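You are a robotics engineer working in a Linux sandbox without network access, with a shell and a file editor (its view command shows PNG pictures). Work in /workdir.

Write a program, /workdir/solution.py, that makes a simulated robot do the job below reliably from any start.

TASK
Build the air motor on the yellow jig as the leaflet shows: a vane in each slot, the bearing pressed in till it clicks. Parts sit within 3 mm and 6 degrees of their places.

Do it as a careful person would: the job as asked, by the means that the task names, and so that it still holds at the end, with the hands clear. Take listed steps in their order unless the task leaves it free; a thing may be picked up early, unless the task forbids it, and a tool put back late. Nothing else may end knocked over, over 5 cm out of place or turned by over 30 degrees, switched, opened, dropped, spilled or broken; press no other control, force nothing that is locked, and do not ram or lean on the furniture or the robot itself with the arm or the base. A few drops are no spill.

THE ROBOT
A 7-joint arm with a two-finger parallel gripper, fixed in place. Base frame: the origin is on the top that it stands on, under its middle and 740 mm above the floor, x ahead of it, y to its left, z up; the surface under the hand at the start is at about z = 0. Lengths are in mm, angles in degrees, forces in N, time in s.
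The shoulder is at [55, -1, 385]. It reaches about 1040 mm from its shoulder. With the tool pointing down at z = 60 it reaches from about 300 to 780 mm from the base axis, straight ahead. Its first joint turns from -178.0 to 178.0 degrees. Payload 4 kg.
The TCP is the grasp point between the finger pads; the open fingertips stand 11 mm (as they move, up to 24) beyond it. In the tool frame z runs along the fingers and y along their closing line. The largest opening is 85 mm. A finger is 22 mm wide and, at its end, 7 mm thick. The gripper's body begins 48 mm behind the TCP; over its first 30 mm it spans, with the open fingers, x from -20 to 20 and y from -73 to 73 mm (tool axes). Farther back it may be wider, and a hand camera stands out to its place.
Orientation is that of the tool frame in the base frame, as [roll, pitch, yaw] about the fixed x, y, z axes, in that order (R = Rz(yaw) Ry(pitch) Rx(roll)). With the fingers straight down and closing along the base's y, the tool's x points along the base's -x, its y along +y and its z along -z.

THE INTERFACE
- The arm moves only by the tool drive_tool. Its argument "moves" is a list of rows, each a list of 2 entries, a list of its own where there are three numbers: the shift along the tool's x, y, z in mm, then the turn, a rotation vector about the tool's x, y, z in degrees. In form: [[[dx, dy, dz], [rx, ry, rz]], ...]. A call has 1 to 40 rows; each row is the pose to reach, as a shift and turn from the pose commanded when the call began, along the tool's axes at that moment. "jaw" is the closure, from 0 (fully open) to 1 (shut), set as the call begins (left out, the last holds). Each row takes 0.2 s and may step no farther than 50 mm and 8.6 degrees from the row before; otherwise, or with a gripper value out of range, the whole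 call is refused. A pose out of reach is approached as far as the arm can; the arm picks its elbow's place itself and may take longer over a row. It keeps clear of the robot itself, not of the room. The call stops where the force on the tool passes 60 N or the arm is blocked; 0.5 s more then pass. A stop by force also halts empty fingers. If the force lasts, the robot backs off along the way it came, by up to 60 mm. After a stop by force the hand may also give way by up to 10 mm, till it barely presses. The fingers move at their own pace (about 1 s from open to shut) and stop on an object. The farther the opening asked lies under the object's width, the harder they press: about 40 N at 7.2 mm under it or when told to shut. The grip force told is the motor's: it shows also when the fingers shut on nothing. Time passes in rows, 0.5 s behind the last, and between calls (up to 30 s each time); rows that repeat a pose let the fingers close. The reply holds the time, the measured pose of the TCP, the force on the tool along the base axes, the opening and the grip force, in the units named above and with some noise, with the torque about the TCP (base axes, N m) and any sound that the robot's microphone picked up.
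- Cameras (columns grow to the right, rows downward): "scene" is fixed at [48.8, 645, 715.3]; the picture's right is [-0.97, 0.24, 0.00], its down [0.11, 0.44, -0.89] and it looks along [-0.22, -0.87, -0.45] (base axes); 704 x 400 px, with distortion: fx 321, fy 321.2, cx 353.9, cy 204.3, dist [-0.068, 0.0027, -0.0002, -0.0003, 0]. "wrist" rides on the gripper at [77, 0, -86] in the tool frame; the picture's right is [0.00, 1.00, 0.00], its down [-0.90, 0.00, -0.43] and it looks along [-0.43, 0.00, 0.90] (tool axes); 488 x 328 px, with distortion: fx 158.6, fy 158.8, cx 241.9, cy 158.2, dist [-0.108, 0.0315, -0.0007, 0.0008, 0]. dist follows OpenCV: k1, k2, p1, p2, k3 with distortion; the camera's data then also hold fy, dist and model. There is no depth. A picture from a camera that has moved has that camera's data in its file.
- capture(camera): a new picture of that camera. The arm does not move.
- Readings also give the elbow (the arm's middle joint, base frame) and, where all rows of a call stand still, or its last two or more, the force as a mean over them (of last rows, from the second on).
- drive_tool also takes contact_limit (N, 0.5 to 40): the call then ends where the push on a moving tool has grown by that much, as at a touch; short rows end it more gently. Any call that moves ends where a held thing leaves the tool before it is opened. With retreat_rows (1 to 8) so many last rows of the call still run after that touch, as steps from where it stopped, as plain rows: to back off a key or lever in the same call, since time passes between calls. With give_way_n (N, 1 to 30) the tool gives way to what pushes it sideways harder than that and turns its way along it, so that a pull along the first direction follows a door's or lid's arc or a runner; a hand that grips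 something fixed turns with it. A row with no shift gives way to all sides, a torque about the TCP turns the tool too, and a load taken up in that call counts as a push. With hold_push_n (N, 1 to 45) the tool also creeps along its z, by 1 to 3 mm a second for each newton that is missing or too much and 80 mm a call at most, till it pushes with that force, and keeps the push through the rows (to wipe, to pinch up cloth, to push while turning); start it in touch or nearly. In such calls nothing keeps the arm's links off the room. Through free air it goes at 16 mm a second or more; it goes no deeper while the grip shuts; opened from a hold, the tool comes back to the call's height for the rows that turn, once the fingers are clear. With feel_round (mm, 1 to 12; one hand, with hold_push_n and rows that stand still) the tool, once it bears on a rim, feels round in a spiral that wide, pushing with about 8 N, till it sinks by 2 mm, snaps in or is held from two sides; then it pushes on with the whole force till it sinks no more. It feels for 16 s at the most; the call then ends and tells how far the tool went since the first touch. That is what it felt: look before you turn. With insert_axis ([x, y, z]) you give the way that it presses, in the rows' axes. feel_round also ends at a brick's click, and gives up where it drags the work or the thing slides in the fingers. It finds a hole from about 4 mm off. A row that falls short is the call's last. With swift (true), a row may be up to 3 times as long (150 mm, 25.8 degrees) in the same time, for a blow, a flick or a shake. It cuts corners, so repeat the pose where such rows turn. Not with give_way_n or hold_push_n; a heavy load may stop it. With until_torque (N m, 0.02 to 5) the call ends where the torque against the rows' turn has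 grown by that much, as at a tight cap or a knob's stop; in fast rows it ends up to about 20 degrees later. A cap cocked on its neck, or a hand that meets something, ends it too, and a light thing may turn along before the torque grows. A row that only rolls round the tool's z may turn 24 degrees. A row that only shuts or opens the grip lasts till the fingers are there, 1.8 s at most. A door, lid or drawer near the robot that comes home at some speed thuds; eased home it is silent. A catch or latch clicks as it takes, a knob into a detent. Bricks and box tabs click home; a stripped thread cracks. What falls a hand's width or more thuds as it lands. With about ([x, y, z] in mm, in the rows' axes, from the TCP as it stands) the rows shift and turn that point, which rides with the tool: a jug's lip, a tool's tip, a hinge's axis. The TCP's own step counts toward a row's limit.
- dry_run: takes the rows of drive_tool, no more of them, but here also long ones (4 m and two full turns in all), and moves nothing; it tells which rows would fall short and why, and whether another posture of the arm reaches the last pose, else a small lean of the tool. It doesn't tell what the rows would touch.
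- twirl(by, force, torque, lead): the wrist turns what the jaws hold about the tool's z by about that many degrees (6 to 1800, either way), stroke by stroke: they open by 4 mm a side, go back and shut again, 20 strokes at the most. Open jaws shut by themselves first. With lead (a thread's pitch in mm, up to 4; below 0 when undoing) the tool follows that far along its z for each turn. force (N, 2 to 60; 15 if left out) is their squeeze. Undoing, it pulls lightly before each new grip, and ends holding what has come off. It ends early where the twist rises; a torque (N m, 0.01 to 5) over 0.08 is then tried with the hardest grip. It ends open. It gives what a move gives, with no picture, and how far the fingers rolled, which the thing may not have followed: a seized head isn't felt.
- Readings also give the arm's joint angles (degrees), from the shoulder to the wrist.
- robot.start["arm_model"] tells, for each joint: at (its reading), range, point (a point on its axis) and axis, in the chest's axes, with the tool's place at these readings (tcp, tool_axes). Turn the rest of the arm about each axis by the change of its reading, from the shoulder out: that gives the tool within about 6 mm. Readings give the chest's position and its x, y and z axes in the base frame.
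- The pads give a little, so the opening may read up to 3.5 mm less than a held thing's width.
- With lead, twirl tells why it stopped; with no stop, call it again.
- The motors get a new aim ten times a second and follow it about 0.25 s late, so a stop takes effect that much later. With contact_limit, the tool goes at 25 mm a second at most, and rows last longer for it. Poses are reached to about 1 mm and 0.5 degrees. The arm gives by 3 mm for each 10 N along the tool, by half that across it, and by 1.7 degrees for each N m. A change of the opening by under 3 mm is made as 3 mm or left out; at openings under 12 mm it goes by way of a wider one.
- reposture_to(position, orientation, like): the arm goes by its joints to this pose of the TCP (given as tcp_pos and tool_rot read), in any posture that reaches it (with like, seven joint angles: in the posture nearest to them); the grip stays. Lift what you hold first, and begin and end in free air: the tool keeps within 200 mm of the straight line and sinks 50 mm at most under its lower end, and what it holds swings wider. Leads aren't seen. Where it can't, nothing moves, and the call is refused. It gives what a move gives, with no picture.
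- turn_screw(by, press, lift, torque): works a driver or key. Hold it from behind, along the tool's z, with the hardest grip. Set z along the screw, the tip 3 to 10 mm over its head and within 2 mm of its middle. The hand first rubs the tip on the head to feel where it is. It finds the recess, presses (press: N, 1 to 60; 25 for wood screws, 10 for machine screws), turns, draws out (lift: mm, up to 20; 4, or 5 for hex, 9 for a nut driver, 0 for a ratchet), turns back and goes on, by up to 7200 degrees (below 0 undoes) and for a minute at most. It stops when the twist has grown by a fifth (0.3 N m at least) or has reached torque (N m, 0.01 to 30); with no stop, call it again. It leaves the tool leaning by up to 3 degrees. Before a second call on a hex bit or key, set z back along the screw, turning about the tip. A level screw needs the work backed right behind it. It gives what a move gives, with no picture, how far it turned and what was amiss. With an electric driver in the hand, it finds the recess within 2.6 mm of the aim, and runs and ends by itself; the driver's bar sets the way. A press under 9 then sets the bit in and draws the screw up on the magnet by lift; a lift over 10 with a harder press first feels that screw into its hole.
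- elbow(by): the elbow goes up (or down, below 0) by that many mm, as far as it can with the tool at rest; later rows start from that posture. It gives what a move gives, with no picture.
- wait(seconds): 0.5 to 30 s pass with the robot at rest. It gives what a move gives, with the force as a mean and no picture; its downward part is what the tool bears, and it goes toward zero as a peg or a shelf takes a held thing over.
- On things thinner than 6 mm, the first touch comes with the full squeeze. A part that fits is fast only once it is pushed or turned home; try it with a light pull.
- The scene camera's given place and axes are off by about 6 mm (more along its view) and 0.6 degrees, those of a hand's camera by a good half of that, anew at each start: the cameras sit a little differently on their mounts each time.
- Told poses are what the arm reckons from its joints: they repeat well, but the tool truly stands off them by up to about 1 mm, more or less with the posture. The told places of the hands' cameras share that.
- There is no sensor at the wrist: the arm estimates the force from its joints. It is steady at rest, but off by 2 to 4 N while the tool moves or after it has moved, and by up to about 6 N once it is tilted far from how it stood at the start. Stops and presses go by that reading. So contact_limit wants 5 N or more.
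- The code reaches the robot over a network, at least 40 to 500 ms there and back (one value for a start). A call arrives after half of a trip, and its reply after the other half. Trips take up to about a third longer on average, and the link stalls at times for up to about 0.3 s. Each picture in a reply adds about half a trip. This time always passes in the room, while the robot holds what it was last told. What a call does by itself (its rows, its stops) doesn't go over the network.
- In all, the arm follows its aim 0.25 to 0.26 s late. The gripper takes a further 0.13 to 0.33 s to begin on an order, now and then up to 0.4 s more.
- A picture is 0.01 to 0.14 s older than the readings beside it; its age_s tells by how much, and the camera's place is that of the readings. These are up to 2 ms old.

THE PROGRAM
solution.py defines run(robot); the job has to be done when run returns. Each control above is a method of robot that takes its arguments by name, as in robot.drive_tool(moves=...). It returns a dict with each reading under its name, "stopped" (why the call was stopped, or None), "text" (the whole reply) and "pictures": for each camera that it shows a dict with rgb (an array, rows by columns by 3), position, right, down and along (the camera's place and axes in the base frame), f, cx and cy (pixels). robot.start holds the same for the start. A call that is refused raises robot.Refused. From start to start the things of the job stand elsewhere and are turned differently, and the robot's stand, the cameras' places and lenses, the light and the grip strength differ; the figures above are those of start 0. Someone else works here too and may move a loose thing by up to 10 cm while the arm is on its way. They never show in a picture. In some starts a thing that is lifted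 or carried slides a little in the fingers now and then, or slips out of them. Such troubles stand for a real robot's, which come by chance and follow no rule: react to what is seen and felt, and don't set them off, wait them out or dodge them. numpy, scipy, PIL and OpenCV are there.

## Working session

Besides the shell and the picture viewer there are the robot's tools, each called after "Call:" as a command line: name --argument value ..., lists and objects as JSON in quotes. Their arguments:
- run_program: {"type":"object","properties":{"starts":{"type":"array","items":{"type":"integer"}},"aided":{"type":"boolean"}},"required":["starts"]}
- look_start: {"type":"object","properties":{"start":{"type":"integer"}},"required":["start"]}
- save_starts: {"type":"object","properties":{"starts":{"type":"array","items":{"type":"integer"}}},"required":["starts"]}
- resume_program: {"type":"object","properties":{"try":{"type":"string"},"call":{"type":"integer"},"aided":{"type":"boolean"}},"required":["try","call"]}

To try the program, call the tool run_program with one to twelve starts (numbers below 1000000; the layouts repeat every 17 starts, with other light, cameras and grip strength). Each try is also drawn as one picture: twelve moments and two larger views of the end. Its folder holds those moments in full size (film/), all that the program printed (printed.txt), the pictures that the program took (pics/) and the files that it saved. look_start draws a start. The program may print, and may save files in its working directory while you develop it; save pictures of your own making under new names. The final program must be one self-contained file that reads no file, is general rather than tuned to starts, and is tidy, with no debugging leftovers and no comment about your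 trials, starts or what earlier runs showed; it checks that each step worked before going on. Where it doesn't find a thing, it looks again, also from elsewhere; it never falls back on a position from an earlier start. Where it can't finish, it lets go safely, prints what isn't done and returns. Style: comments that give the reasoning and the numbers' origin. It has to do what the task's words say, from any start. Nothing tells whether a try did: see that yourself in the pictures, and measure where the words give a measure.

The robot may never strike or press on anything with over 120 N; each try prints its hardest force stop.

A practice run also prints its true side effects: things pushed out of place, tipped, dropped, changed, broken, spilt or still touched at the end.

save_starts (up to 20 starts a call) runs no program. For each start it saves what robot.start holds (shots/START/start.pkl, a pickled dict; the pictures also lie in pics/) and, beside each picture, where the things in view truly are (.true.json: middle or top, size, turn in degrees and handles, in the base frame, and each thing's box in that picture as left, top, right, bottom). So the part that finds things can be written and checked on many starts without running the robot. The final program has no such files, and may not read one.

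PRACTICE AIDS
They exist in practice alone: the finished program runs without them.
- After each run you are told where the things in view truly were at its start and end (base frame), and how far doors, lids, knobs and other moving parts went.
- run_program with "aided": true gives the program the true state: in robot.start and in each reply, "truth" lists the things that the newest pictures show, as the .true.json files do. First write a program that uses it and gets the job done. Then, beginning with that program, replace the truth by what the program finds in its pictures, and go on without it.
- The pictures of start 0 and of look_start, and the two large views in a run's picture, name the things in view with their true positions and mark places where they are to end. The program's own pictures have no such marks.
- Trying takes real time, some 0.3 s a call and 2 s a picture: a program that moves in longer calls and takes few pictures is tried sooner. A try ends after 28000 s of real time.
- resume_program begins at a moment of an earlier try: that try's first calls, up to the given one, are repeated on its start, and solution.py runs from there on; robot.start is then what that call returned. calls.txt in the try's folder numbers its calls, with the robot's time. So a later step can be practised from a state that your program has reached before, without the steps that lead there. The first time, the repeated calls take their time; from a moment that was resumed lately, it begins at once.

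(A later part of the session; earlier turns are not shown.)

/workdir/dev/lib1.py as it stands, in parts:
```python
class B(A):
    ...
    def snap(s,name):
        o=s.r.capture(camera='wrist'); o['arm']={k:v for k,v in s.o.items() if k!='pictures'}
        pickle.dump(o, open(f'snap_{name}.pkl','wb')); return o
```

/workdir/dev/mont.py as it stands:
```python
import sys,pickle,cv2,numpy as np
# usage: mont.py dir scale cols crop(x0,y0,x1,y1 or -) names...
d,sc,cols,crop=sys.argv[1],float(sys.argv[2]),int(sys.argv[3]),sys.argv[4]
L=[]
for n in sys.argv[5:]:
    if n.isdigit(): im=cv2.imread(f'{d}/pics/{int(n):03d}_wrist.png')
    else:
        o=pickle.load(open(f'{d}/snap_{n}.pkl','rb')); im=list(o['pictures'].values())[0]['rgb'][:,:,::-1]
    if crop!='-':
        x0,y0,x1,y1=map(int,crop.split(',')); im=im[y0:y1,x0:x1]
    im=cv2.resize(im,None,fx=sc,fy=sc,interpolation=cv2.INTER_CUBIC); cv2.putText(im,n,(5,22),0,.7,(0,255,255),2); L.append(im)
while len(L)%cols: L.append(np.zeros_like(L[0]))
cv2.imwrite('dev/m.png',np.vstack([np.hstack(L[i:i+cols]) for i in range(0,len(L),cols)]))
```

Call:
run_program --starts '[1]'

```text
start 1: the program ran to its end; ended at 74 s after 71 calls; force stops 0; side effects: none; picture: runs/004_start1/film.png
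truly, at the start (base frame, mm): slotted rotor middle [381.0, -291.0, 38.0], turned -26.0 degrees; motor cylinder middle [483.0, 52.0, 19.0], turned -14.0 degrees; fibre vane middle [565.0, -343.0, 25.0], turned 73.0 degrees; fibre vane middle [599.0, -354.0, 25.0], turned 73.0 degrees; fibre vane middle [634.0, -364.0, 25.0], turned 73.0 degrees; fibre vane middle [668.0, -374.0, 25.0], turned 73.0 degrees; fibre vane middle [703.0, -384.0, 25.0], turned 73.0 degrees; fibre vane middle [737.0, -395.0, 25.0], turned 73.0 degrees; end plate middle [542.0, -484.0, 8.0], turned 125.0 degrees; rotor bearing middle [483.0, -285.0, 4.0], turned -175.0 degrees; leaflet middle [755.0, 3.0, 133.0], turned -45.0 degrees; rotor block middle [354.0, 0.0, 15.0], turned -45.0 degrees
truly, at the end (base frame, mm): slotted rotor middle [381.0, -291.0, 38.0], turned -26.0 degrees; motor cylinder middle [483.0, 52.0, 19.0], turned -14.0 degrees; fibre vane middle [565.0, -343.0, 25.0], turned 73.0 degrees; fibre vane middle [599.0, -354.0, 25.0], turned 73.0 degrees; end plate middle [542.0, -484.0, 8.0], turned 125.0 degrees; rotor bearing middle [483.0, -285.0, 4.0], turned -175.0 degrees; rotor block middle [354.0, 0.0, 15.0], turned -45.0 degrees; vane rack middle [651.0, -369.0, 10.0], turned -17.0 degrees; leaflet middle [755.0, 3.0, 133.0], turned -45.0 degrees
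. -176.  112.] err [-0.1 -0.1 -0.1] [-0.08  0.18  0.2 ] [-1.5, -0.4, -1.1] 85.3 0.2 [3.0, 49.0, 40.6, 107.1, -46.8, 42.2, -90.2] 50.2 None
cgo [ 535.4 -146.4  105. ] err [-0.14  0.32 -0.6 ] [-0.17  0.36  0.2 ] [0.1, 0.7, 0.3] 85.3 0.0 [7.8, 54.0, 41.5, 96.8, -45.8, 47.9, -100.4] 51.1 None
cgo [ 426.7 -197.1  105. ] err [-0.48  0.23  0.2 ] [0.  0.  0.2] [0.8, 1.3, 0.1] 85.3 0.0 [-2.2, 47.2, 39.1, 113.8, -49.8, 37.3, -80.6] 52.6 None
cgo [ 472. -176.  112.] err [ 0.2 -0.6 -0.1] [ 0.13 -0.05  0.2 ] [-0.4, -0.4, -0.3] 85.3 0.0 [-11.4, 43.9, 18.0, 106.7, -23.5, 33.0, -20.2] 55.6 None
cgo [ 442.4 -112.6  105. ] err [-0.22 -0.04  0.3 ] [ 0.08 -0.18  0.1 ] [0.0, -0.7, -1.1] 85.3 0.1 [-5.1, 41.2, 16.4, 116.7, -26.0, 25.3, -23.6] 56.6 None
cgo [ 493.1 -221.3  105. ] err [-0.13 -0.98  0.2 ] [0.31 0.04 0.1 ] [0.0, 0.2, -0.3] 85.3 0.0 [-16.0, 47.7, 18.0, 98.6, -22.5, 37.4, -18.2] 58.0 None
cgo [ 472. -176.  112.] err [-0.2  0.1 -0.1] [ 0.01  0.22 -0.  ] [1.2, -1.0, -0.7] 85.3 0.1 [-26.6, 43.5, -5.0, 105.8, 6.8, 31.2, 42.1] 61.0 None
cgo [ 408.6 -205.6  105. ] err [-0.66  0.48  0.  ] [ 0.09  0.04 -0.2 ] [-0.1, 0.1, 0.2] 85.3 0.1 [-34.6, 41.4, -5.5, 114.7, 8.6, 24.4, 47.5] 61.9 None
cgo [ 517.3 -154.9  105. ] err [-0.02  0.27 -0.8 ] [ 0.01  0.45 -0.1 ] [-0.2, 1.6, -0.1] 85.3 0.0 [-21.7, 47.0, -4.6, 98.5, 6.2, 35.1, 38.3] 63.4 None
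cgo [ 472. -176.  112.] err [ 0.2 -0.7  0.3] [-0.18 -0.08  0.2 ] [1.4, -0.1, -0.5] 85.3 0.1 [-41.2, 47.0, -27.3, 105.5, 35.0, 36.0, 107.5] 66.4 None
cgo [ 501.6 -239.4  105. ] err [0.02 0.24 0.2 ] [ 0.09  0.04 -0.  ] [-0.6, 1.3, 0.8] 85.3 0.0 [-45.9, 52.5, -28.8, 94.0, 34.2, 42.7, 115.8] 67.4 None
cgo [ 450.9 -130.7  105. ] err [-0.57  0.28 -0.2 ] [-0.36 -0.17 -0.  ] [0.5, -0.1, -1.4] 85.3 0.0 [-35.3, 44.8, -24.5, 113.1, 36.8, 29.7, 99.4] 68.6 None
cgo [ 472. -176.  112.] err [ 0.  -0.1 -0.1] [ 0.04 -0.09  0.  ] [-1.0, 1.1, -0.3] 85.3 0.0 [-26.6, 43.4, -4.8, 106.1, 6.2, 30.8, 42.8] 71.8 None
cgo [ 472. -176.  220.] err [-0.1  0.1  0.3] [-0.03 -0.09  0.2 ] [0.1, -0.2, -0.9] 85.3 0.0 [-16.9, 31.2, 9.3, 102.2, -6.5, 47.0, 9.5] 73.5 None
clock: 73.5
tcp_pos: [471.9, -175.9, 220.3]
tool_rot: [180.0, -0.1, -19.8]
wrist_force: [0.1, -0.2, -0.9]
ft_torque: [0.02, 0.01, -0.01]
gripper_width: 85.3
grasp_force: 0.0
joint angles: [-16.9, 31.2, 9.3, 102.2, -6.5, 47.0, 9.5]
elbow: [268.1, -68.9, 743.9]
joints allow a turn about the tool's z of: [240.0, -230.0]
chest position: [0.2, -0.1, 384.8]
chest axes: [[1.0, 0.0, 0.0], [0.0, 1.0, 0.0], [0.0, 0.0, 1.0]]
```

```bash
cd /workdir && head -52 runs/004_start1/printed.txt | cut -c1-170;  python3 dev/mont.py runs/004_start1 2.5 4 150,30,340,220 a160 a205 a250 a295 a25 b25 c25 b115 c115 b205 c205 b295
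```

```text
rep clock: 7.6
tcp_pos: [472.1, -176.0, 260.0]
tool_rot: [180.0, 0.1, -19.9]
wrist_force: [0.7, 0.6, -1.7]
ft_torque: [-0.2, 0.22, 0.08]
gripper_width: 85.3
grasp_force: 0.0
joint angles: [-17.4, 27.7, 8.4, 99.1, -4.9, 53.6, 7.9]
elbow: [246.0, -64.0, 756.9]
chest position: [0.2, -0.1, 384.8]
chest axes: [[1.0, 0.0, 0.0], [0.0, 1.0, 0.0], [0.0, 0.0, 1.0]]
cgo [ 472. -176.  125.] err [-0.3  0.5 -0.4] [0.07 0.19 0.1 ] [0.5, -0.2, -1.0] 85.3 0.0 [-19.1, 41.6, 6.1, 106.0, -7.5, 32.9, 10.1] 8.9 None
cgo [ 472. -176.  125.] err [-0.4  0.6  0.2] [0.03 0.09 0.1 ] [0.6, -0.2, -0.9] 85.3 0.1 [-19.1, 41.5, 6.1, 106.1, -7.5, 32.8, 10.2] 9.7 None
cgo [ 472. -176.  125.] err [-0.3  0.6  0.2] [0.03 0.09 0.1 ] [0.6, -0.2, -0.8] 85.3 0.0 [-19.1, 41.5, 6.2, 106.1, -7.5, 32.8, 10.2] 10.4 None
cgo [ 472. -176.  125.] err [-0.4  0.6  0.1] [0.03 0.09 0.1 ] [0.6, -0.2, -0.7] 85.3 0.0 [-19.1, 41.5, 6.1, 106.1, -7.5, 32.8, 10.2] 11.2 None
clock: 13.7
tcp_pos: [471.6, -175.4, 125.2]
tool_rot: [180.0, 0.1, -19.9]
wrist_force: [0.6, -0.2, -0.9]
mean force: [0.58, -0.2, -0.86]
ft_torque: [0.07, 0.07, 0.1]
gripper_width: 85.3
grasp_force: 0.0
joint angles: [-19.1, 41.5, 6.1, 106.1, -7.5, 32.8, 10.2]
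elbow: [322.0, -96.0, 700.0]
chest position: [0.2, -0.1, 384.8]
chest axes: [[1.0, 0.0, 0.0], [0.0, 1.0, 0.0], [0.0, 0.0, 1.0]]
cgo [ 472.3 -176.   125. ] err [ 0.2 -0.1 -0.1] [0.03 0.09 0.1 ] [0.3, 0.0, -0.6] 85.3 0.1 [-19.1, 41.6, 6.2, 105.9, -7.5, 33.0, 10.2] 14.5 None
cgo [ 472.6 -176.   125. ] err [-0.1  0.  -0.1] [0.03 0.09 0.1 ] [0.3, 0.0, -0.6] 85.3 0.0 [-19.1, 41.6, 6.2, 105.9, -7.5, 33.0, 10.2] 15.2 None
cgo [ 472.9 -176.   125. ] err [-0.4  0.  -0.1] [0.03 0.09 0.1 ] [0.4, 0.0, -0.5] 85.3 0.0 [-19.1, 41.6, 6.2, 105.9, -7.5, 33.0, 10.2] 15.9 None
cgo [ 473.2 -176.   125. ] err [-0.7 -0.1 -0.1] [0.03 0.09 0.1 ] [0.3, 0.0, -0.7] 85.3 0.0 [-19.1, 41.6, 6.2, 105.9, -7.5, 33.0, 10.2] 16.7 None
cgo [ 473.5 -176.   125. ] err [0.5 0.  0.2] [0.03 0.09 0.1 ] [0.5, -0.1, -0.8] 85.3 0.1 [-19.0, 41.7, 6.2, 105.7, -7.5, 33.1, 10.1] 17.4 None
cgo [ 473.2 -176.   125. ] err [0.8 0.  0.2] [0.03 0.09 0.1 ] [0.4, 0.0, -1.0] 85.3 0.1 [-19.0, 41.7, 6.2, 105.7, -7.5, 33.1, 10.1] 18.2 None
cgo [ 472.9 -176.   125. ] err [-0.   0.   0.2] [0.03 0.09 0.1 ] [0.8, -0.3, -0.5] 85.3 0.1 [-19.1, 41.6, 6.1, 105.9, -7.5, 33.0, 10.1] 18.9 None
cgo [ 472.6 -176.   125. ] err [ 0.2  0.1 -0.1] [0.03 0.09 0.1 ] [0.9, -0.3, -0.3] 85.3 0.0 [-19.1, 41.6, 6.2, 105.9, -7.5, 33.0, 10.1] 19.7 None
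cgo [ 472.3 -176.   125. ] err [0.5 0.1 0. ] [0.03 0.09 0.1 ] [0.9, -0.3, -0.4] 85.3 0.0 [-19.1, 41.6, 6.2, 105.9, -7.5, 33.0, 10.1] 20.4 None
cgo [ 472. -176.  125.] err [ 0.4 -0.6 -0.1] [0.03 0.09 0.1 ] [1.0, 0.2, -0.1] 85.3 0.1 [-19.2, 41.6, 6.1, 105.9, -7.5, 32.9, 10.3] 21.2 None
cgo [ 472.  -175.7  125. ] err [-0.5  0.  -0.3] [0.03 0.09 0.1 ] [0.7, 0.0, -1.2] 85.3 0.0 [-19.2, 41.5, 6.1, 106.1, -7.5, 32.8, 10.2] 21.9 None
cgo [ 472.  -175.4  125. ] err [ 0.3  0.4 -0.1] [0.03 0.09 0.1 ] [1.1, 0.1, -1.0] 85.3 0.0 [-19.0, 41.6, 6.2, 106.1, -7.5, 32.8, 10.1] 22.7 None
cgo [ 472.  -175.1  125. ] err [ 0.2  0.1 -0.2] [0.03 0.09 0.1 ] [1.0, 0.0, -0.8] 85.3 0.0 [-19.0, 41.6, 6.1, 106.1, -7.5, 32.8, 10.1] 23.4 None
cgo [ 472.  -174.8  125. ] err [ 0.2 -0.2 -0.1] [0.03 0.09 0.1 ] [0.9, 0.0, -0.9] 85.3 0.0 [-19.0, 41.6, 6.1, 106.1, -7.5, 32.8, 10.1] 24.2 None
cgo [ 472.  -175.1  125. ] err [ 0.3  0.1 -0.1] [0.03 0.09 0.1 ] [1.0, 0.1, -0.8] 85.3 0.1 [-19.0, 41.6, 6.1, 106.1, -7.5, 32.8, 10.1] 24.9 None
cgo [ 472.  -175.4  125. ] err [ 0.3  0.4 -0.1] [0.03 0.09 0.1 ] [1.1, 0.1, -0.9] 85.3 0.0 [-19.0, 41.6, 6.1, 106.1, -7.5, 32.8, 10.1] 25.7 None
cgo [ 472.  -175.7  125. ] err [ 0.2  0.7 -0.1] [0.03 0.09 0.1 ] [1.1, 0.0, -0.9] 85.3 0.1 [-19.0, 41.6, 6.1, 106.1, -7.5, 32.8, 10.1] 26.4 None
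cgo [ 472. -176.  125.] err [-0.4  0.2 -0.3] [0.03 0.09 0.1 ] [1.2, -0.1, -0.9] 85.3 0.0 [-19.2, 41.5, 6.1, 106.1, -7.5, 32.8, 10.2] 27.2 None
cgo [ 472.  -176.   124.5] err [-0.4  0.2  0.3] [0.03 0.09 0.1 ] [1.1, -0.1, -0.9] 85.3 0.0 [-19.2, 41.5, 6.1, 106.1, -7.5, 32.8, 10.2] 27.9 None
cgo [ 472. -176.  124.] err [-0.4  0.1 -0.4] [0.03 0.09 0.1 ] [1.4, -0.6, -0.8] 85.3 0.0 [-19.2, 41.7, 6.1, 106.1, -7.5, 32.6, 10.2] 28.7 None
cgo [ 472.  -176.   123.5] err [-0.4  0.2  0.2] [0.03 0.09 0.1 ] [1.5, -0.5, -0.9] 85.3 0.0 [-19.2, 41.7, 6.1, 106.2, -7.5, 32.6, 10.2] 29.4 None
cgo [ 472.  -176.   120.5] err [-0.3  0.   0. ] [0.03 0.09 0.1 ] [1.0, -0.1, -0.4] 85.3 0.1 [-19.2, 42.0, 6.0, 106.2, -7.6, 32.2, 10.3] 30.2 None
cgo [ 472.  -176.   117.5] err [-0.2  0.  -0.1] [0.03 0.09 0.1 ] [1.1, 0.0, -0.3] 85.3 0.0 [-19.3, 42.5, 6.0, 106.2, -7.6, 31.8, 10.3] 30.9 None
cgo [ 472.  -176.   114.5] err [-0.4  0.2  0.1] [0.03 0.09 0.1 ] [0.6, -0.1, 0.0] 85.3 0.1 [-19.3, 42.8, 5.9, 106.3, -7.7, 31.4, 10.4] 31.6 None
cgo [ 472.  -176.   124.5] err [-0.5  0.3 -0.1] [-0.   0.   0.1] [0.4, 0.9, 0.0] 85.3 0.1 [-19.2, 41.6, 6.1, 106.2, -7.5, 32.7, 10.2] 32.4 None
```

View /workdir/dev/m.png

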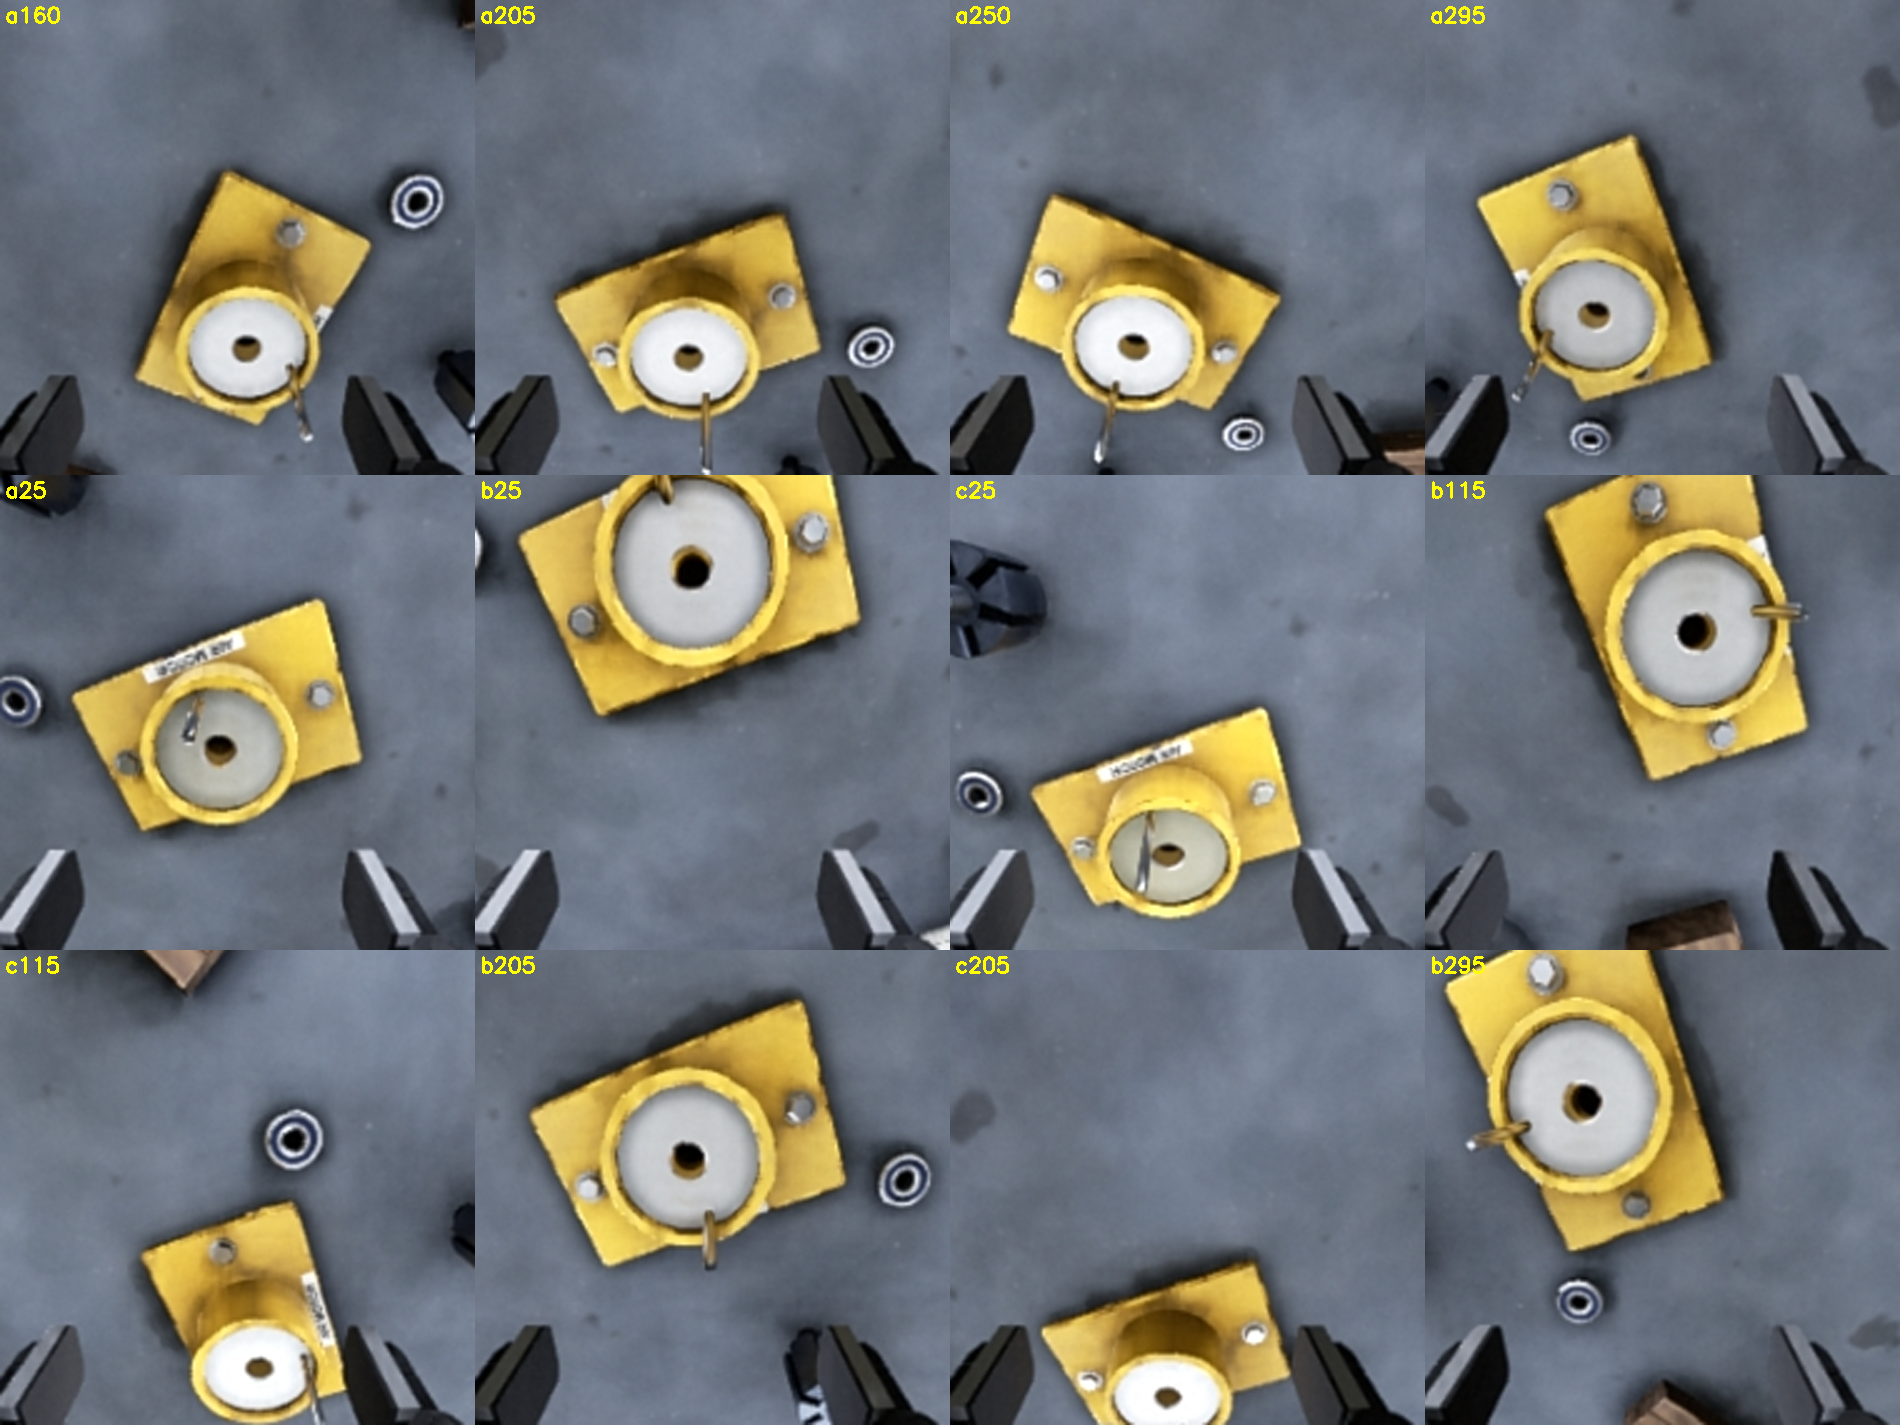

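```bash
cd /workdir && cat > dev/vis0.py <<'E'
import numpy as np, cv2, pickle, glob
from scipy.spatial.transform import Rotation as Rot
from scipy.optimize import least_squares
from scipy import ndimage as ndi
class View:
    fix=np.zeros(6)
    def __init__(s,pic):
        s.pic=pic; s.rgb=pic['rgb'].astype(np.float32)
        s.p0=np.array(pic['position'],float); C=np.array([pic['right'],pic['down'],pic['along']],float)
        u,_,v=np.linalg.svd(C); s.C0=u@v
        s.K=np.array([pic['f'],pic['fy'],pic['cx'],pic['cy']],float); s.dist=np.array(pic['dist'],float)
        r,g,b=[s.rgb[...,i] for i in range(3)]
        s.ch={'grey':(r+g+b)/3,'yellow':(r+g)/2-b,'red':r-(g+b)/2,'r':r,'g':g,'b':b}
    def pose(s,fix=None):
        fix=View.fix if fix is None else fix
        return s.p0+s.C0.T@fix[:3], Rot.from_rotvec(fix[3:6],degrees=True).as_matrix()@s.C0
    def proj(s,P,fix=None):
        p,C=s.pose(fix); q=(np.asarray(P,float)-p)@C.T
        K=s.K.copy(); d=s.dist.copy()
        if fix is not None and len(fix)>6: K=K+np.array([fix[6],fix[6],fix[7],fix[8]]); d[0]+=fix[9]*.01
        x,y=q[...,0]/q[...,2],q[...,1]/q[...,2]; r2=x*x+y*y
        k=1+d[0]*r2+d[1]*r2*r2+d[4]*r2**3
        return np.stack([K[0]*(x*k+2*d[2]*x*y+d[3]*(r2+2*x*x))+K[2],K[1]*(y*k+d[2]*(r2+2*y*y)+2*d[3]*x*y)+K[3]],-1)
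    def ray(s,uv):
        K=np.array([[s.K[0],0,s.K[2]],[0,s.K[1],s.K[3]],[0,0,1]])
        n=cv2.undistortPointsIter(np.asarray(uv,float).reshape(-1,1,2),K,s.dist,None,None,(3,50,1e-9)).reshape(-1,2)
        p,C=s.pose(); return p,np.c_[n,np.ones(len(n))]@C
    def onz(s,uv,z):
        p,d=s.ray(uv); return p+d*((z-p[2])/d[:,2])[:,None]
    def ortho(s,c,z,half,res,yaw=0):
        g=np.arange(-half,half+1e-6,res); X,Y=np.meshgrid(g,-g); a=np.radians(yaw)
        P=np.stack([c[0]+X*np.cos(a)-Y*np.sin(a),c[1]+X*np.sin(a)+Y*np.cos(a),np.full_like(X,z)],-1)
        uv=s.proj(P).astype(np.float32); return cv2.remap(s.rgb,uv[...,0],uv[...,1],cv2.INTER_CUBIC)
def load(d,n):
    o=pickle.load(open(f'{d}/snap_{n}.pkl','rb')); v=View(o['pictures']['wrist']); v.arm=o.get('arm'); v.name=n; return v
def tri(obs):
    A=np.zeros((3,3));b=np.zeros(3)
    for v,uv in obs:
        p,d=v.ray([uv]); d=d[0]/np.linalg.norm(d[0]); M=np.eye(3)-np.outer(d,d); A+=M; b+=M@p
    return np.linalg.solve(A,b)
def circle(c,r,z,n=60,a0=0,a1=360):
    a=np.radians(np.linspace(a0,a1,n,endpoint=False)); N=np.c_[np.cos(a),np.sin(a),0*a]
    return np.array([c[0],c[1],z])+r*N, N
def edges(v,P,N,ch,sign,w,fix=None,thr=4):
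    uv=v.proj(P,fix); T=np.cross([0,0,1.],N); t=v.proj(P+.1*T,fix)-uv; n=np.c_[t[:,1],-t[:,0]]; n/=np.linalg.norm(n,axis=1)[:,None]
    n*=np.sign(((v.proj(P+.1*N,fix)-uv)*n).sum(1))[:,None]
    s=np.arange(-w-.5,w+.51,.25); Q=uv[:,None]+s[None,:,None]*n[:,None]
    pr=ndi.map_coordinates(v.ch[ch],[Q[...,1],Q[...,0]],order=3,mode='nearest')
    g=(pr[:,4:]-pr[:,:-4]); g=np.abs(g) if sign==0 else g*sign; s=s[2:-2]
    k=g.argmax(1); i=np.arange(len(k)); kk=np.clip(k,1,len(s)-2)
    a,b,c=g[i,kk-1],g[i,kk],g[i,kk+1]; off=s[kk]+.25*.5*(a-c)/np.minimum(a-2*b+c,-1e-6)
    H,W=v.ch[ch].shape
    ok=(k==kk)&(b>thr)&(uv[:,0]>3)&(uv[:,1]>3)&(uv[:,0]<W-4)&(uv[:,1]<H-4)
    return uv+off[:,None]*n,n,ok
def show(ims,cols,name='dev/m.png'):
    L=[np.clip(i,0,255).astype(np.uint8) for i in ims]
    while len(L)%cols: L.append(np.zeros_like(L[0]))
    cv2.imwrite(name,np.vstack([np.hstack(L[i:i+cols]) for i in range(0,len(L),cols)])[:,:,::-1])
E
cat > dev/t1.py <<'E'
from vis0 import *
d='runs/004_start1'
names='a160 a205 a250 a295 a115 a70 a25 b25 c25 b115 c115 b205 b295 c295 d160'.split()
V=[load(d,n) for n in names]
for v in V[:6]:
    R=Rot.from_euler('xyz',v.arm['tool_rot'],degrees=True).as_matrix()
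    print(np.round(R.T@(v.p0-v.arm['tcp_pos']),2),np.round((v.C0@R).ravel(),4),v.pic['age_s'])
vv={v.name:v for v in V}
def px(n,x,y,i): return vv[n],(150+(x-475*(i%4))/2.5-.3,30+(y-475*(i//4))/2.5-.3)
print('hole',tri([px('a160',246,348,0),px('a205',688,356,1),px('a250',1134,346,2),px('a295',1594,314,3),px('b25',691,569,5),px('b115',1696,631,7),px('b205',688,1158,9)]))
print('pin top',tri([px('a160',307,437,0),px('a250',1100,457,2),px('a295',1518,396,3),px('a25',189,738,4),px('b115',1804,611,7),px('b205',710,1265,9),px('b295',1472,1144,11)]))
print('pin foot',tri([px('a160',291,367,0),px('a250',1115,383,2),px('a295',1548,334,3),px('a25',197,700,4),px('b115',1756,610,7),px('b205',710,1214,9),px('b295',1526,1128,11)]))
print('c1',tri([px('a160',227,171,0),px('a205',784,213,1),px('a250',1279,296,2),px('b205',801,999,9)]))
print('c2',tri([px('a160',371,243,0),px('a205',820,349,1),px('a250',1211,408,2),px('b205',846,1183,9)]))
print('c3',tri([px('a160',136,377,0),px('a205',556,296,1),px('a250',1054,195,2),px('b205',531,1113,9)]))
print('bolt',tri([px('a160',290,233,0),px('a205',783,297,1),px('a250',1225,353,2),px('b205',799,1108,9)]))
show([cv2.resize(vv['b115'].rgb[50:140,220:310],None,fx=9,fy=9,interpolation=cv2.INTER_NEAREST),cv2.resize(np.dstack([vv['b115'].ch['yellow']+60]*3)[50:140,220:310],None,fx=9,fy=9,interpolation=cv2.INTER_NEAREST)],2)
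E
PYTHONPATH=dev python3 dev/t1.py
```

```text
Traceback (most recent call last):
  File "/workdir/dev/t1.py", line 1, in <module>
    from vis0 import *
  File "/workdir/dev/vis0.py", line 1, in <module>
    import numpy as np, cv2, pickle, glob
ModuleNotFoundError: No module named 'cv2'
```

View /workdir/dev/m.png

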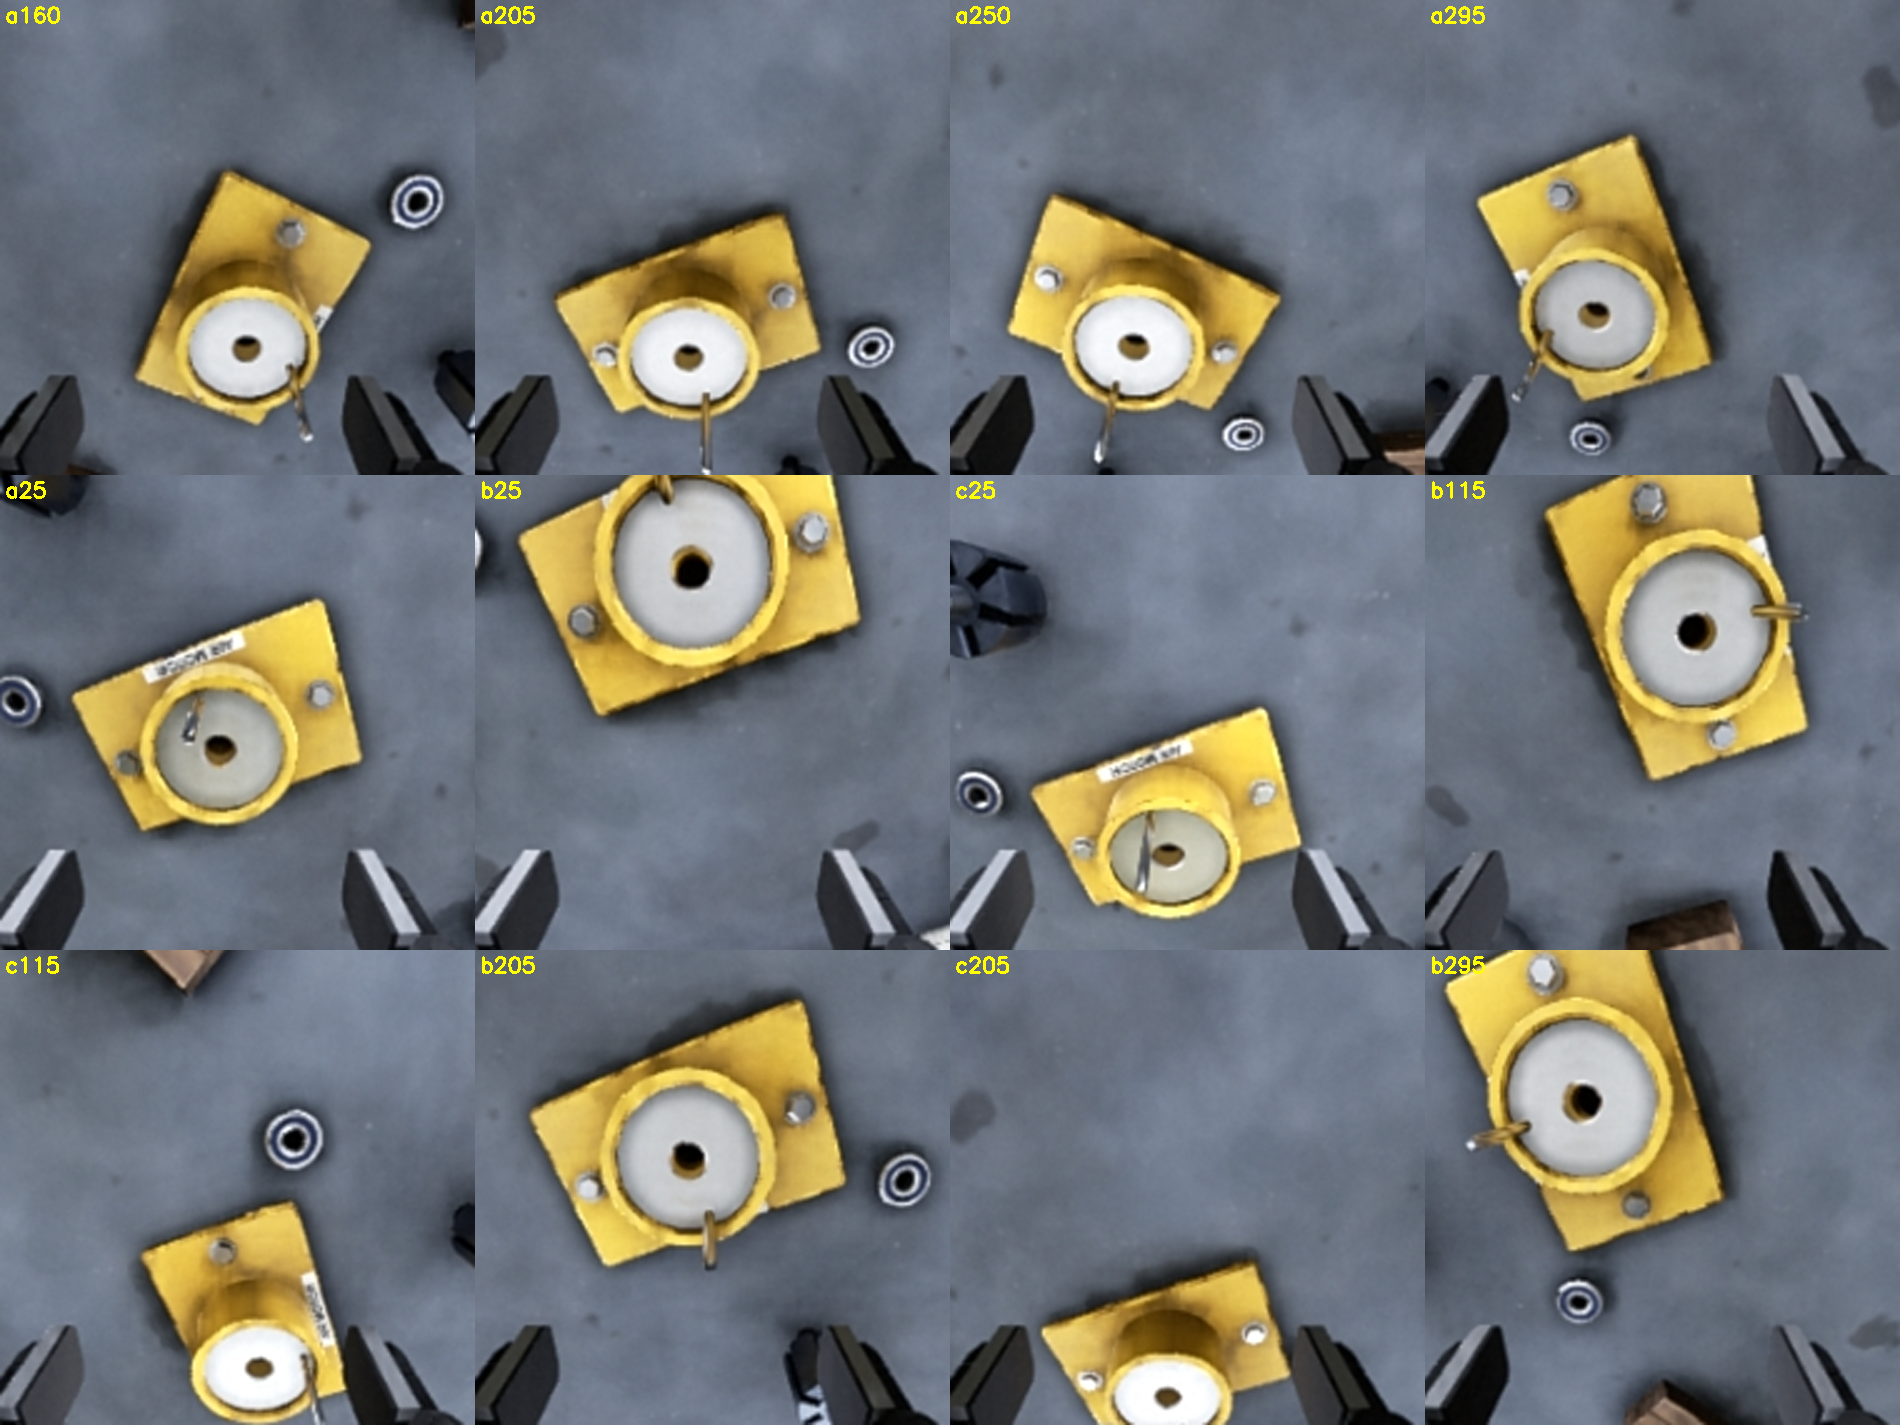

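```bash
cd /workdir && python3 dev/t1.py
```

```text
[ 77.56   0.8  -86.34] [ 1.100e-03  1.000e+00 -9.000e-04 -9.028e-01  6.000e-04 -4.300e-01
 -4.300e-01  1.300e-03  9.028e-01] 0.019
[ 76.65   1.62 -86.43] [-1.200e-03  1.000e+00 -1.000e-04 -9.021e-01 -1.100e-03 -4.316e-01
 -4.316e-01 -4.000e-04  9.021e-01] 0.022
[ 76.03   0.55 -86.9 ] [ 1.200e-03  1.000e+00 -1.000e-03 -9.028e-01  6.000e-04 -4.300e-01
 -4.300e-01  1.400e-03  9.028e-01] 0.024
[ 75.67   0.17 -86.47] [ 1.000e-04  1.000e+00 -1.200e-03 -9.022e-01 -4.000e-04 -4.312e-01
 -4.312e-01  1.100e-03  9.022e-01] 0.026
[ 77.73  -0.23 -86.36] [ 1.700e-03  1.000e+00 -5.000e-04 -9.028e-01  1.400e-03 -4.300e-01
 -4.300e-01  1.200e-03  9.028e-01] 0.028
[ 77.78  -0.88 -86.8 ] [ 1.500e-03  1.000e+00  5.000e-04 -9.034e-01  1.600e-03 -4.289e-01
 -4.289e-01  1.000e-04  9.034e-01] 0.031
hole [ 452.64598516 -182.11718056   37.46770183]
pin top [ 435.60091076 -199.56902453   86.8671215 ]
pin foot [ 435.37317652 -200.3156472    37.72742073]
c1 [ 526.21225304 -196.54487637   -1.93446633]
c2 [ 467.01733474 -256.08332492   -3.40045777]
c3 [ 435.5672174  -105.69793366    1.04781779]
bolt [ 487.77699247 -216.53098276    3.31578698]
```

```bash
cd /workdir && cat > dev/t2.py <<'E'
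from vis0 import *
d='runs/004_start1'
names='a160 a205 a250 a295 a115 a70 a25 b25 c25 b115 c115 b205 c205 b295 c295 d160'.split()
CAMR = np.array([[0,1.,0],[-.9023,0,-.431],[-.431,0,.9023]])
for n in names:
    v=load(d,n)
    R=v.C0.T@CAMR
    print(n,np.round(v.p0-v.arm['tcp_pos']-R@[77,0,-86.4],2),v.arm['tcp_pos'],v.arm['joint angles'])
for s in range(17):
    o=pickle.load(open(f'shots/{s}/start.pkl','rb')); v=View(o['pictures']['wrist']); R=v.C0.T@CAMR
    print(s,np.round(v.p0-o['tcp_pos']-R@[77,0,-86.4],2),np.round(np.array(o['arm_model']['tcp'])+o['chest position']-o['tcp_pos'],2),o['chest position'])
o=pickle.load(open(f'{d}/snap_a160.pkl','rb')); print({k:v for k,v in o.items() if k!='pictures'})
E
python3 dev/t2.py
```

```text
a160 [ 0.3  -1.13 -0.15] [472.0, -175.6, 112.3] [-19.4, 43.1, 5.8, 106.2, -7.7, 31.1, 10.4]
a205 [ 0.29 -1.56  0.09] [471.7, -176.0, 112.0] [-26.9, 43.4, -5.5, 106.2, 8.0, 30.7, 41.0]
a250 [ 0.39 -1.07  0.42] [471.9, -175.7, 111.7] [-34.2, 44.7, -16.4, 105.8, 21.7, 32.5, 74.0]
a295 [ 0.82 -1.1   0.09] [472.2, -175.8, 111.8] [-41.2, 47.2, -27.7, 105.5, 35.7, 36.3, 106.6]
a115 [ 0.4  -0.73 -0.12] [471.4, -176.5, 112.4] [-11.6, 43.7, 17.6, 107.0, -23.0, 32.6, -20.9]
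a70 [ 0.42 -1.21  0.22] [471.7, -175.6, 112.1] [-3.8, 45.7, 29.4, 107.2, -36.2, 36.5, -54.6]
a25 [ 0.37 -1.07 -0.07] [471.9, -176.1, 111.7] [3.1, 49.1, 40.7, 107.1, -46.9, 42.2, -90.3]
b25 [ 0.49 -0.82 -0.02] [535.3, -146.1, 104.4] [7.8, 54.0, 41.5, 96.8, -45.8, 47.9, -100.4]
c25 [ 0.65 -0.99 -0.12] [426.2, -196.9, 105.2] [-2.2, 47.2, 39.1, 113.8, -49.8, 37.3, -80.6]
b115 [ 0.04 -0.72 -0.01] [442.2, -112.6, 105.3] [-5.1, 41.2, 16.4, 116.7, -26.0, 25.3, -23.6]
c115 [ 0.16 -0.92 -0.2 ] [493.0, -222.3, 105.2] [-16.0, 47.7, 18.0, 98.6, -22.5, 37.4, -18.2]
b205 [ 0.22 -1.14  0.15] [407.9, -205.1, 105.0] [-34.6, 41.4, -5.5, 114.7, 8.6, 24.4, 47.5]
c205 [ 0.18 -1.07  0.39] [517.3, -154.6, 104.2] [-21.7, 47.0, -4.6, 98.5, 6.2, 35.1, 38.3]
b295 [ 0.11 -1.46  0.04] [501.6, -239.2, 105.2] [-45.9, 52.5, -28.8, 94.0, 34.2, 42.7, 115.8]
c295 [ 0.49 -0.79 -0.01] [450.3, -130.4, 104.8] [-35.3, 44.8, -24.5, 113.1, 36.8, 29.7, 99.4]
d160 [ 0.55 -1.13 -0.1 ] [471.9, -175.9, 220.3] [-16.9, 31.2, 9.3, 102.2, -6.5, 47.0, 9.5]
0 [ 1.4  -0.33 -0.2 ] [0.2 0.  0.1] [0.0, 0.0, 384.9]
1 [ 0.11 -1.03 -0.08] [ 0.  -0.2  0.1] [0.2, -0.1, 384.8]
2 [ 0.76 -1.    0.16] [0.1 0.  0.1] [0.1, 0.0, 384.9]
3 [-1.7  -1.09 -0.48] [ 0.1  0.  -0.1] [-0.0, 0.0, 384.6]
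4 [ 1.24 -0.56  0.15] [ 0.1 -0.1 -0.1] [0.1, -0.1, 384.8]
5 [-0.66 -0.45 -0.17] [ 0.2 -0.2 -0.1] [0.2, -0.0, 384.7]
6 [-0.96 -0.05 -0.15] [-0.3 -0.2  0. ] [-0.2, 0.1, 384.8]
7 [0.89 0.88 0.21] [-0.2 -0.2  0.1] [-0.1, 0.0, 384.7]
8 [ 0.27 -1.03  0.08] [-0.3 -0.1  0.2] [-0.1, 0.0, 384.8]
9 [ 0.08 -1.06 -0.31] [ 0.1 -0.1 -0.2] [0.1, 0.0, 384.7]
10 [ 1.06 -0.29  0.17] [-0.1 -0.1  0.1] [-0.1, 0.1, 384.8]
11 [-0.   -1.07 -0.09] [-0.1 -0.   0. ] [0.1, -0.1, 384.9]
12 [ 1.03 -0.96  0.24] [-0.2 -0.5  0.3] [-0.1, -0.2, 384.9]
13 [ 1.06  0.19 -0.04] [-0.1 -0.2  0. ] [-0.0, 0.2, 384.9]
14 [-1.   -0.31  0.41] [-0.3 -0.2  0.2] [-0.2, 0.0, 384.8]
15 [0.93 1.48 0.24] [ 0.1  0.1 -0.1] [0.0, -0.0, 384.7]
16 [0.2  0.94 0.  ] [-0.1 -0.1  0.1] [-0.2, 0.1, 384.9]
{'stopped': None, 'text': 'taken', 'taken': '', 'arm': {'stopped': None, 'text': "clock: 33.2\ntcp_pos: [472.0, -175.6, 112.3]\ntool_rot: [180.0, 0.1, -19.9]\nwrist_force: [0.5, 0.5, -0.9]\nft_torque: [-0.11, 0.09, 0.04]\ngripper_width: 85.3\ngrasp_force: 0.1\njoint angles: [-19.4, 43.1, 5.8, 106.2, -7.7, 31.1, 10.4]\nelbow: [330.0, -101.2, 692.0]\njoints allow a turn about the tool's z of: [240.0, -230.0]\nchest position: [0.2, -0.1, 384.8]\nchest axes: [[1.0, 0.0, 0.0], [0.0, 1.0, 0.0], [0.0, 0.0, 1.0]]", 'clock': 33.2, 'tcp_pos': [472.0, -175.6, 112.3], 'tool_rot': [180.0, 0.1, -19.9], 'wrist_force': [0.5, 0.5, -0.9], 'ft_torque': [-0.11, 0.09, 0.04], 'gripper_width': 85.3, 'grasp_force': 0.1, 'joint angles': [-19.4, 43.1, 5.8, 106.2, -7.7, 31.1, 10.4], 'elbow': [330.0, -101.2, 692.0], "joints allow a turn about the tool's z of": [240.0, -230.0], 'chest position': [0.2, -0.1, 384.8], 'chest axes': [[1.0, 0.0, 0.0], [0.0, 1.0, 0.0], [0.0, 0.0, 1.0]]}}
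```

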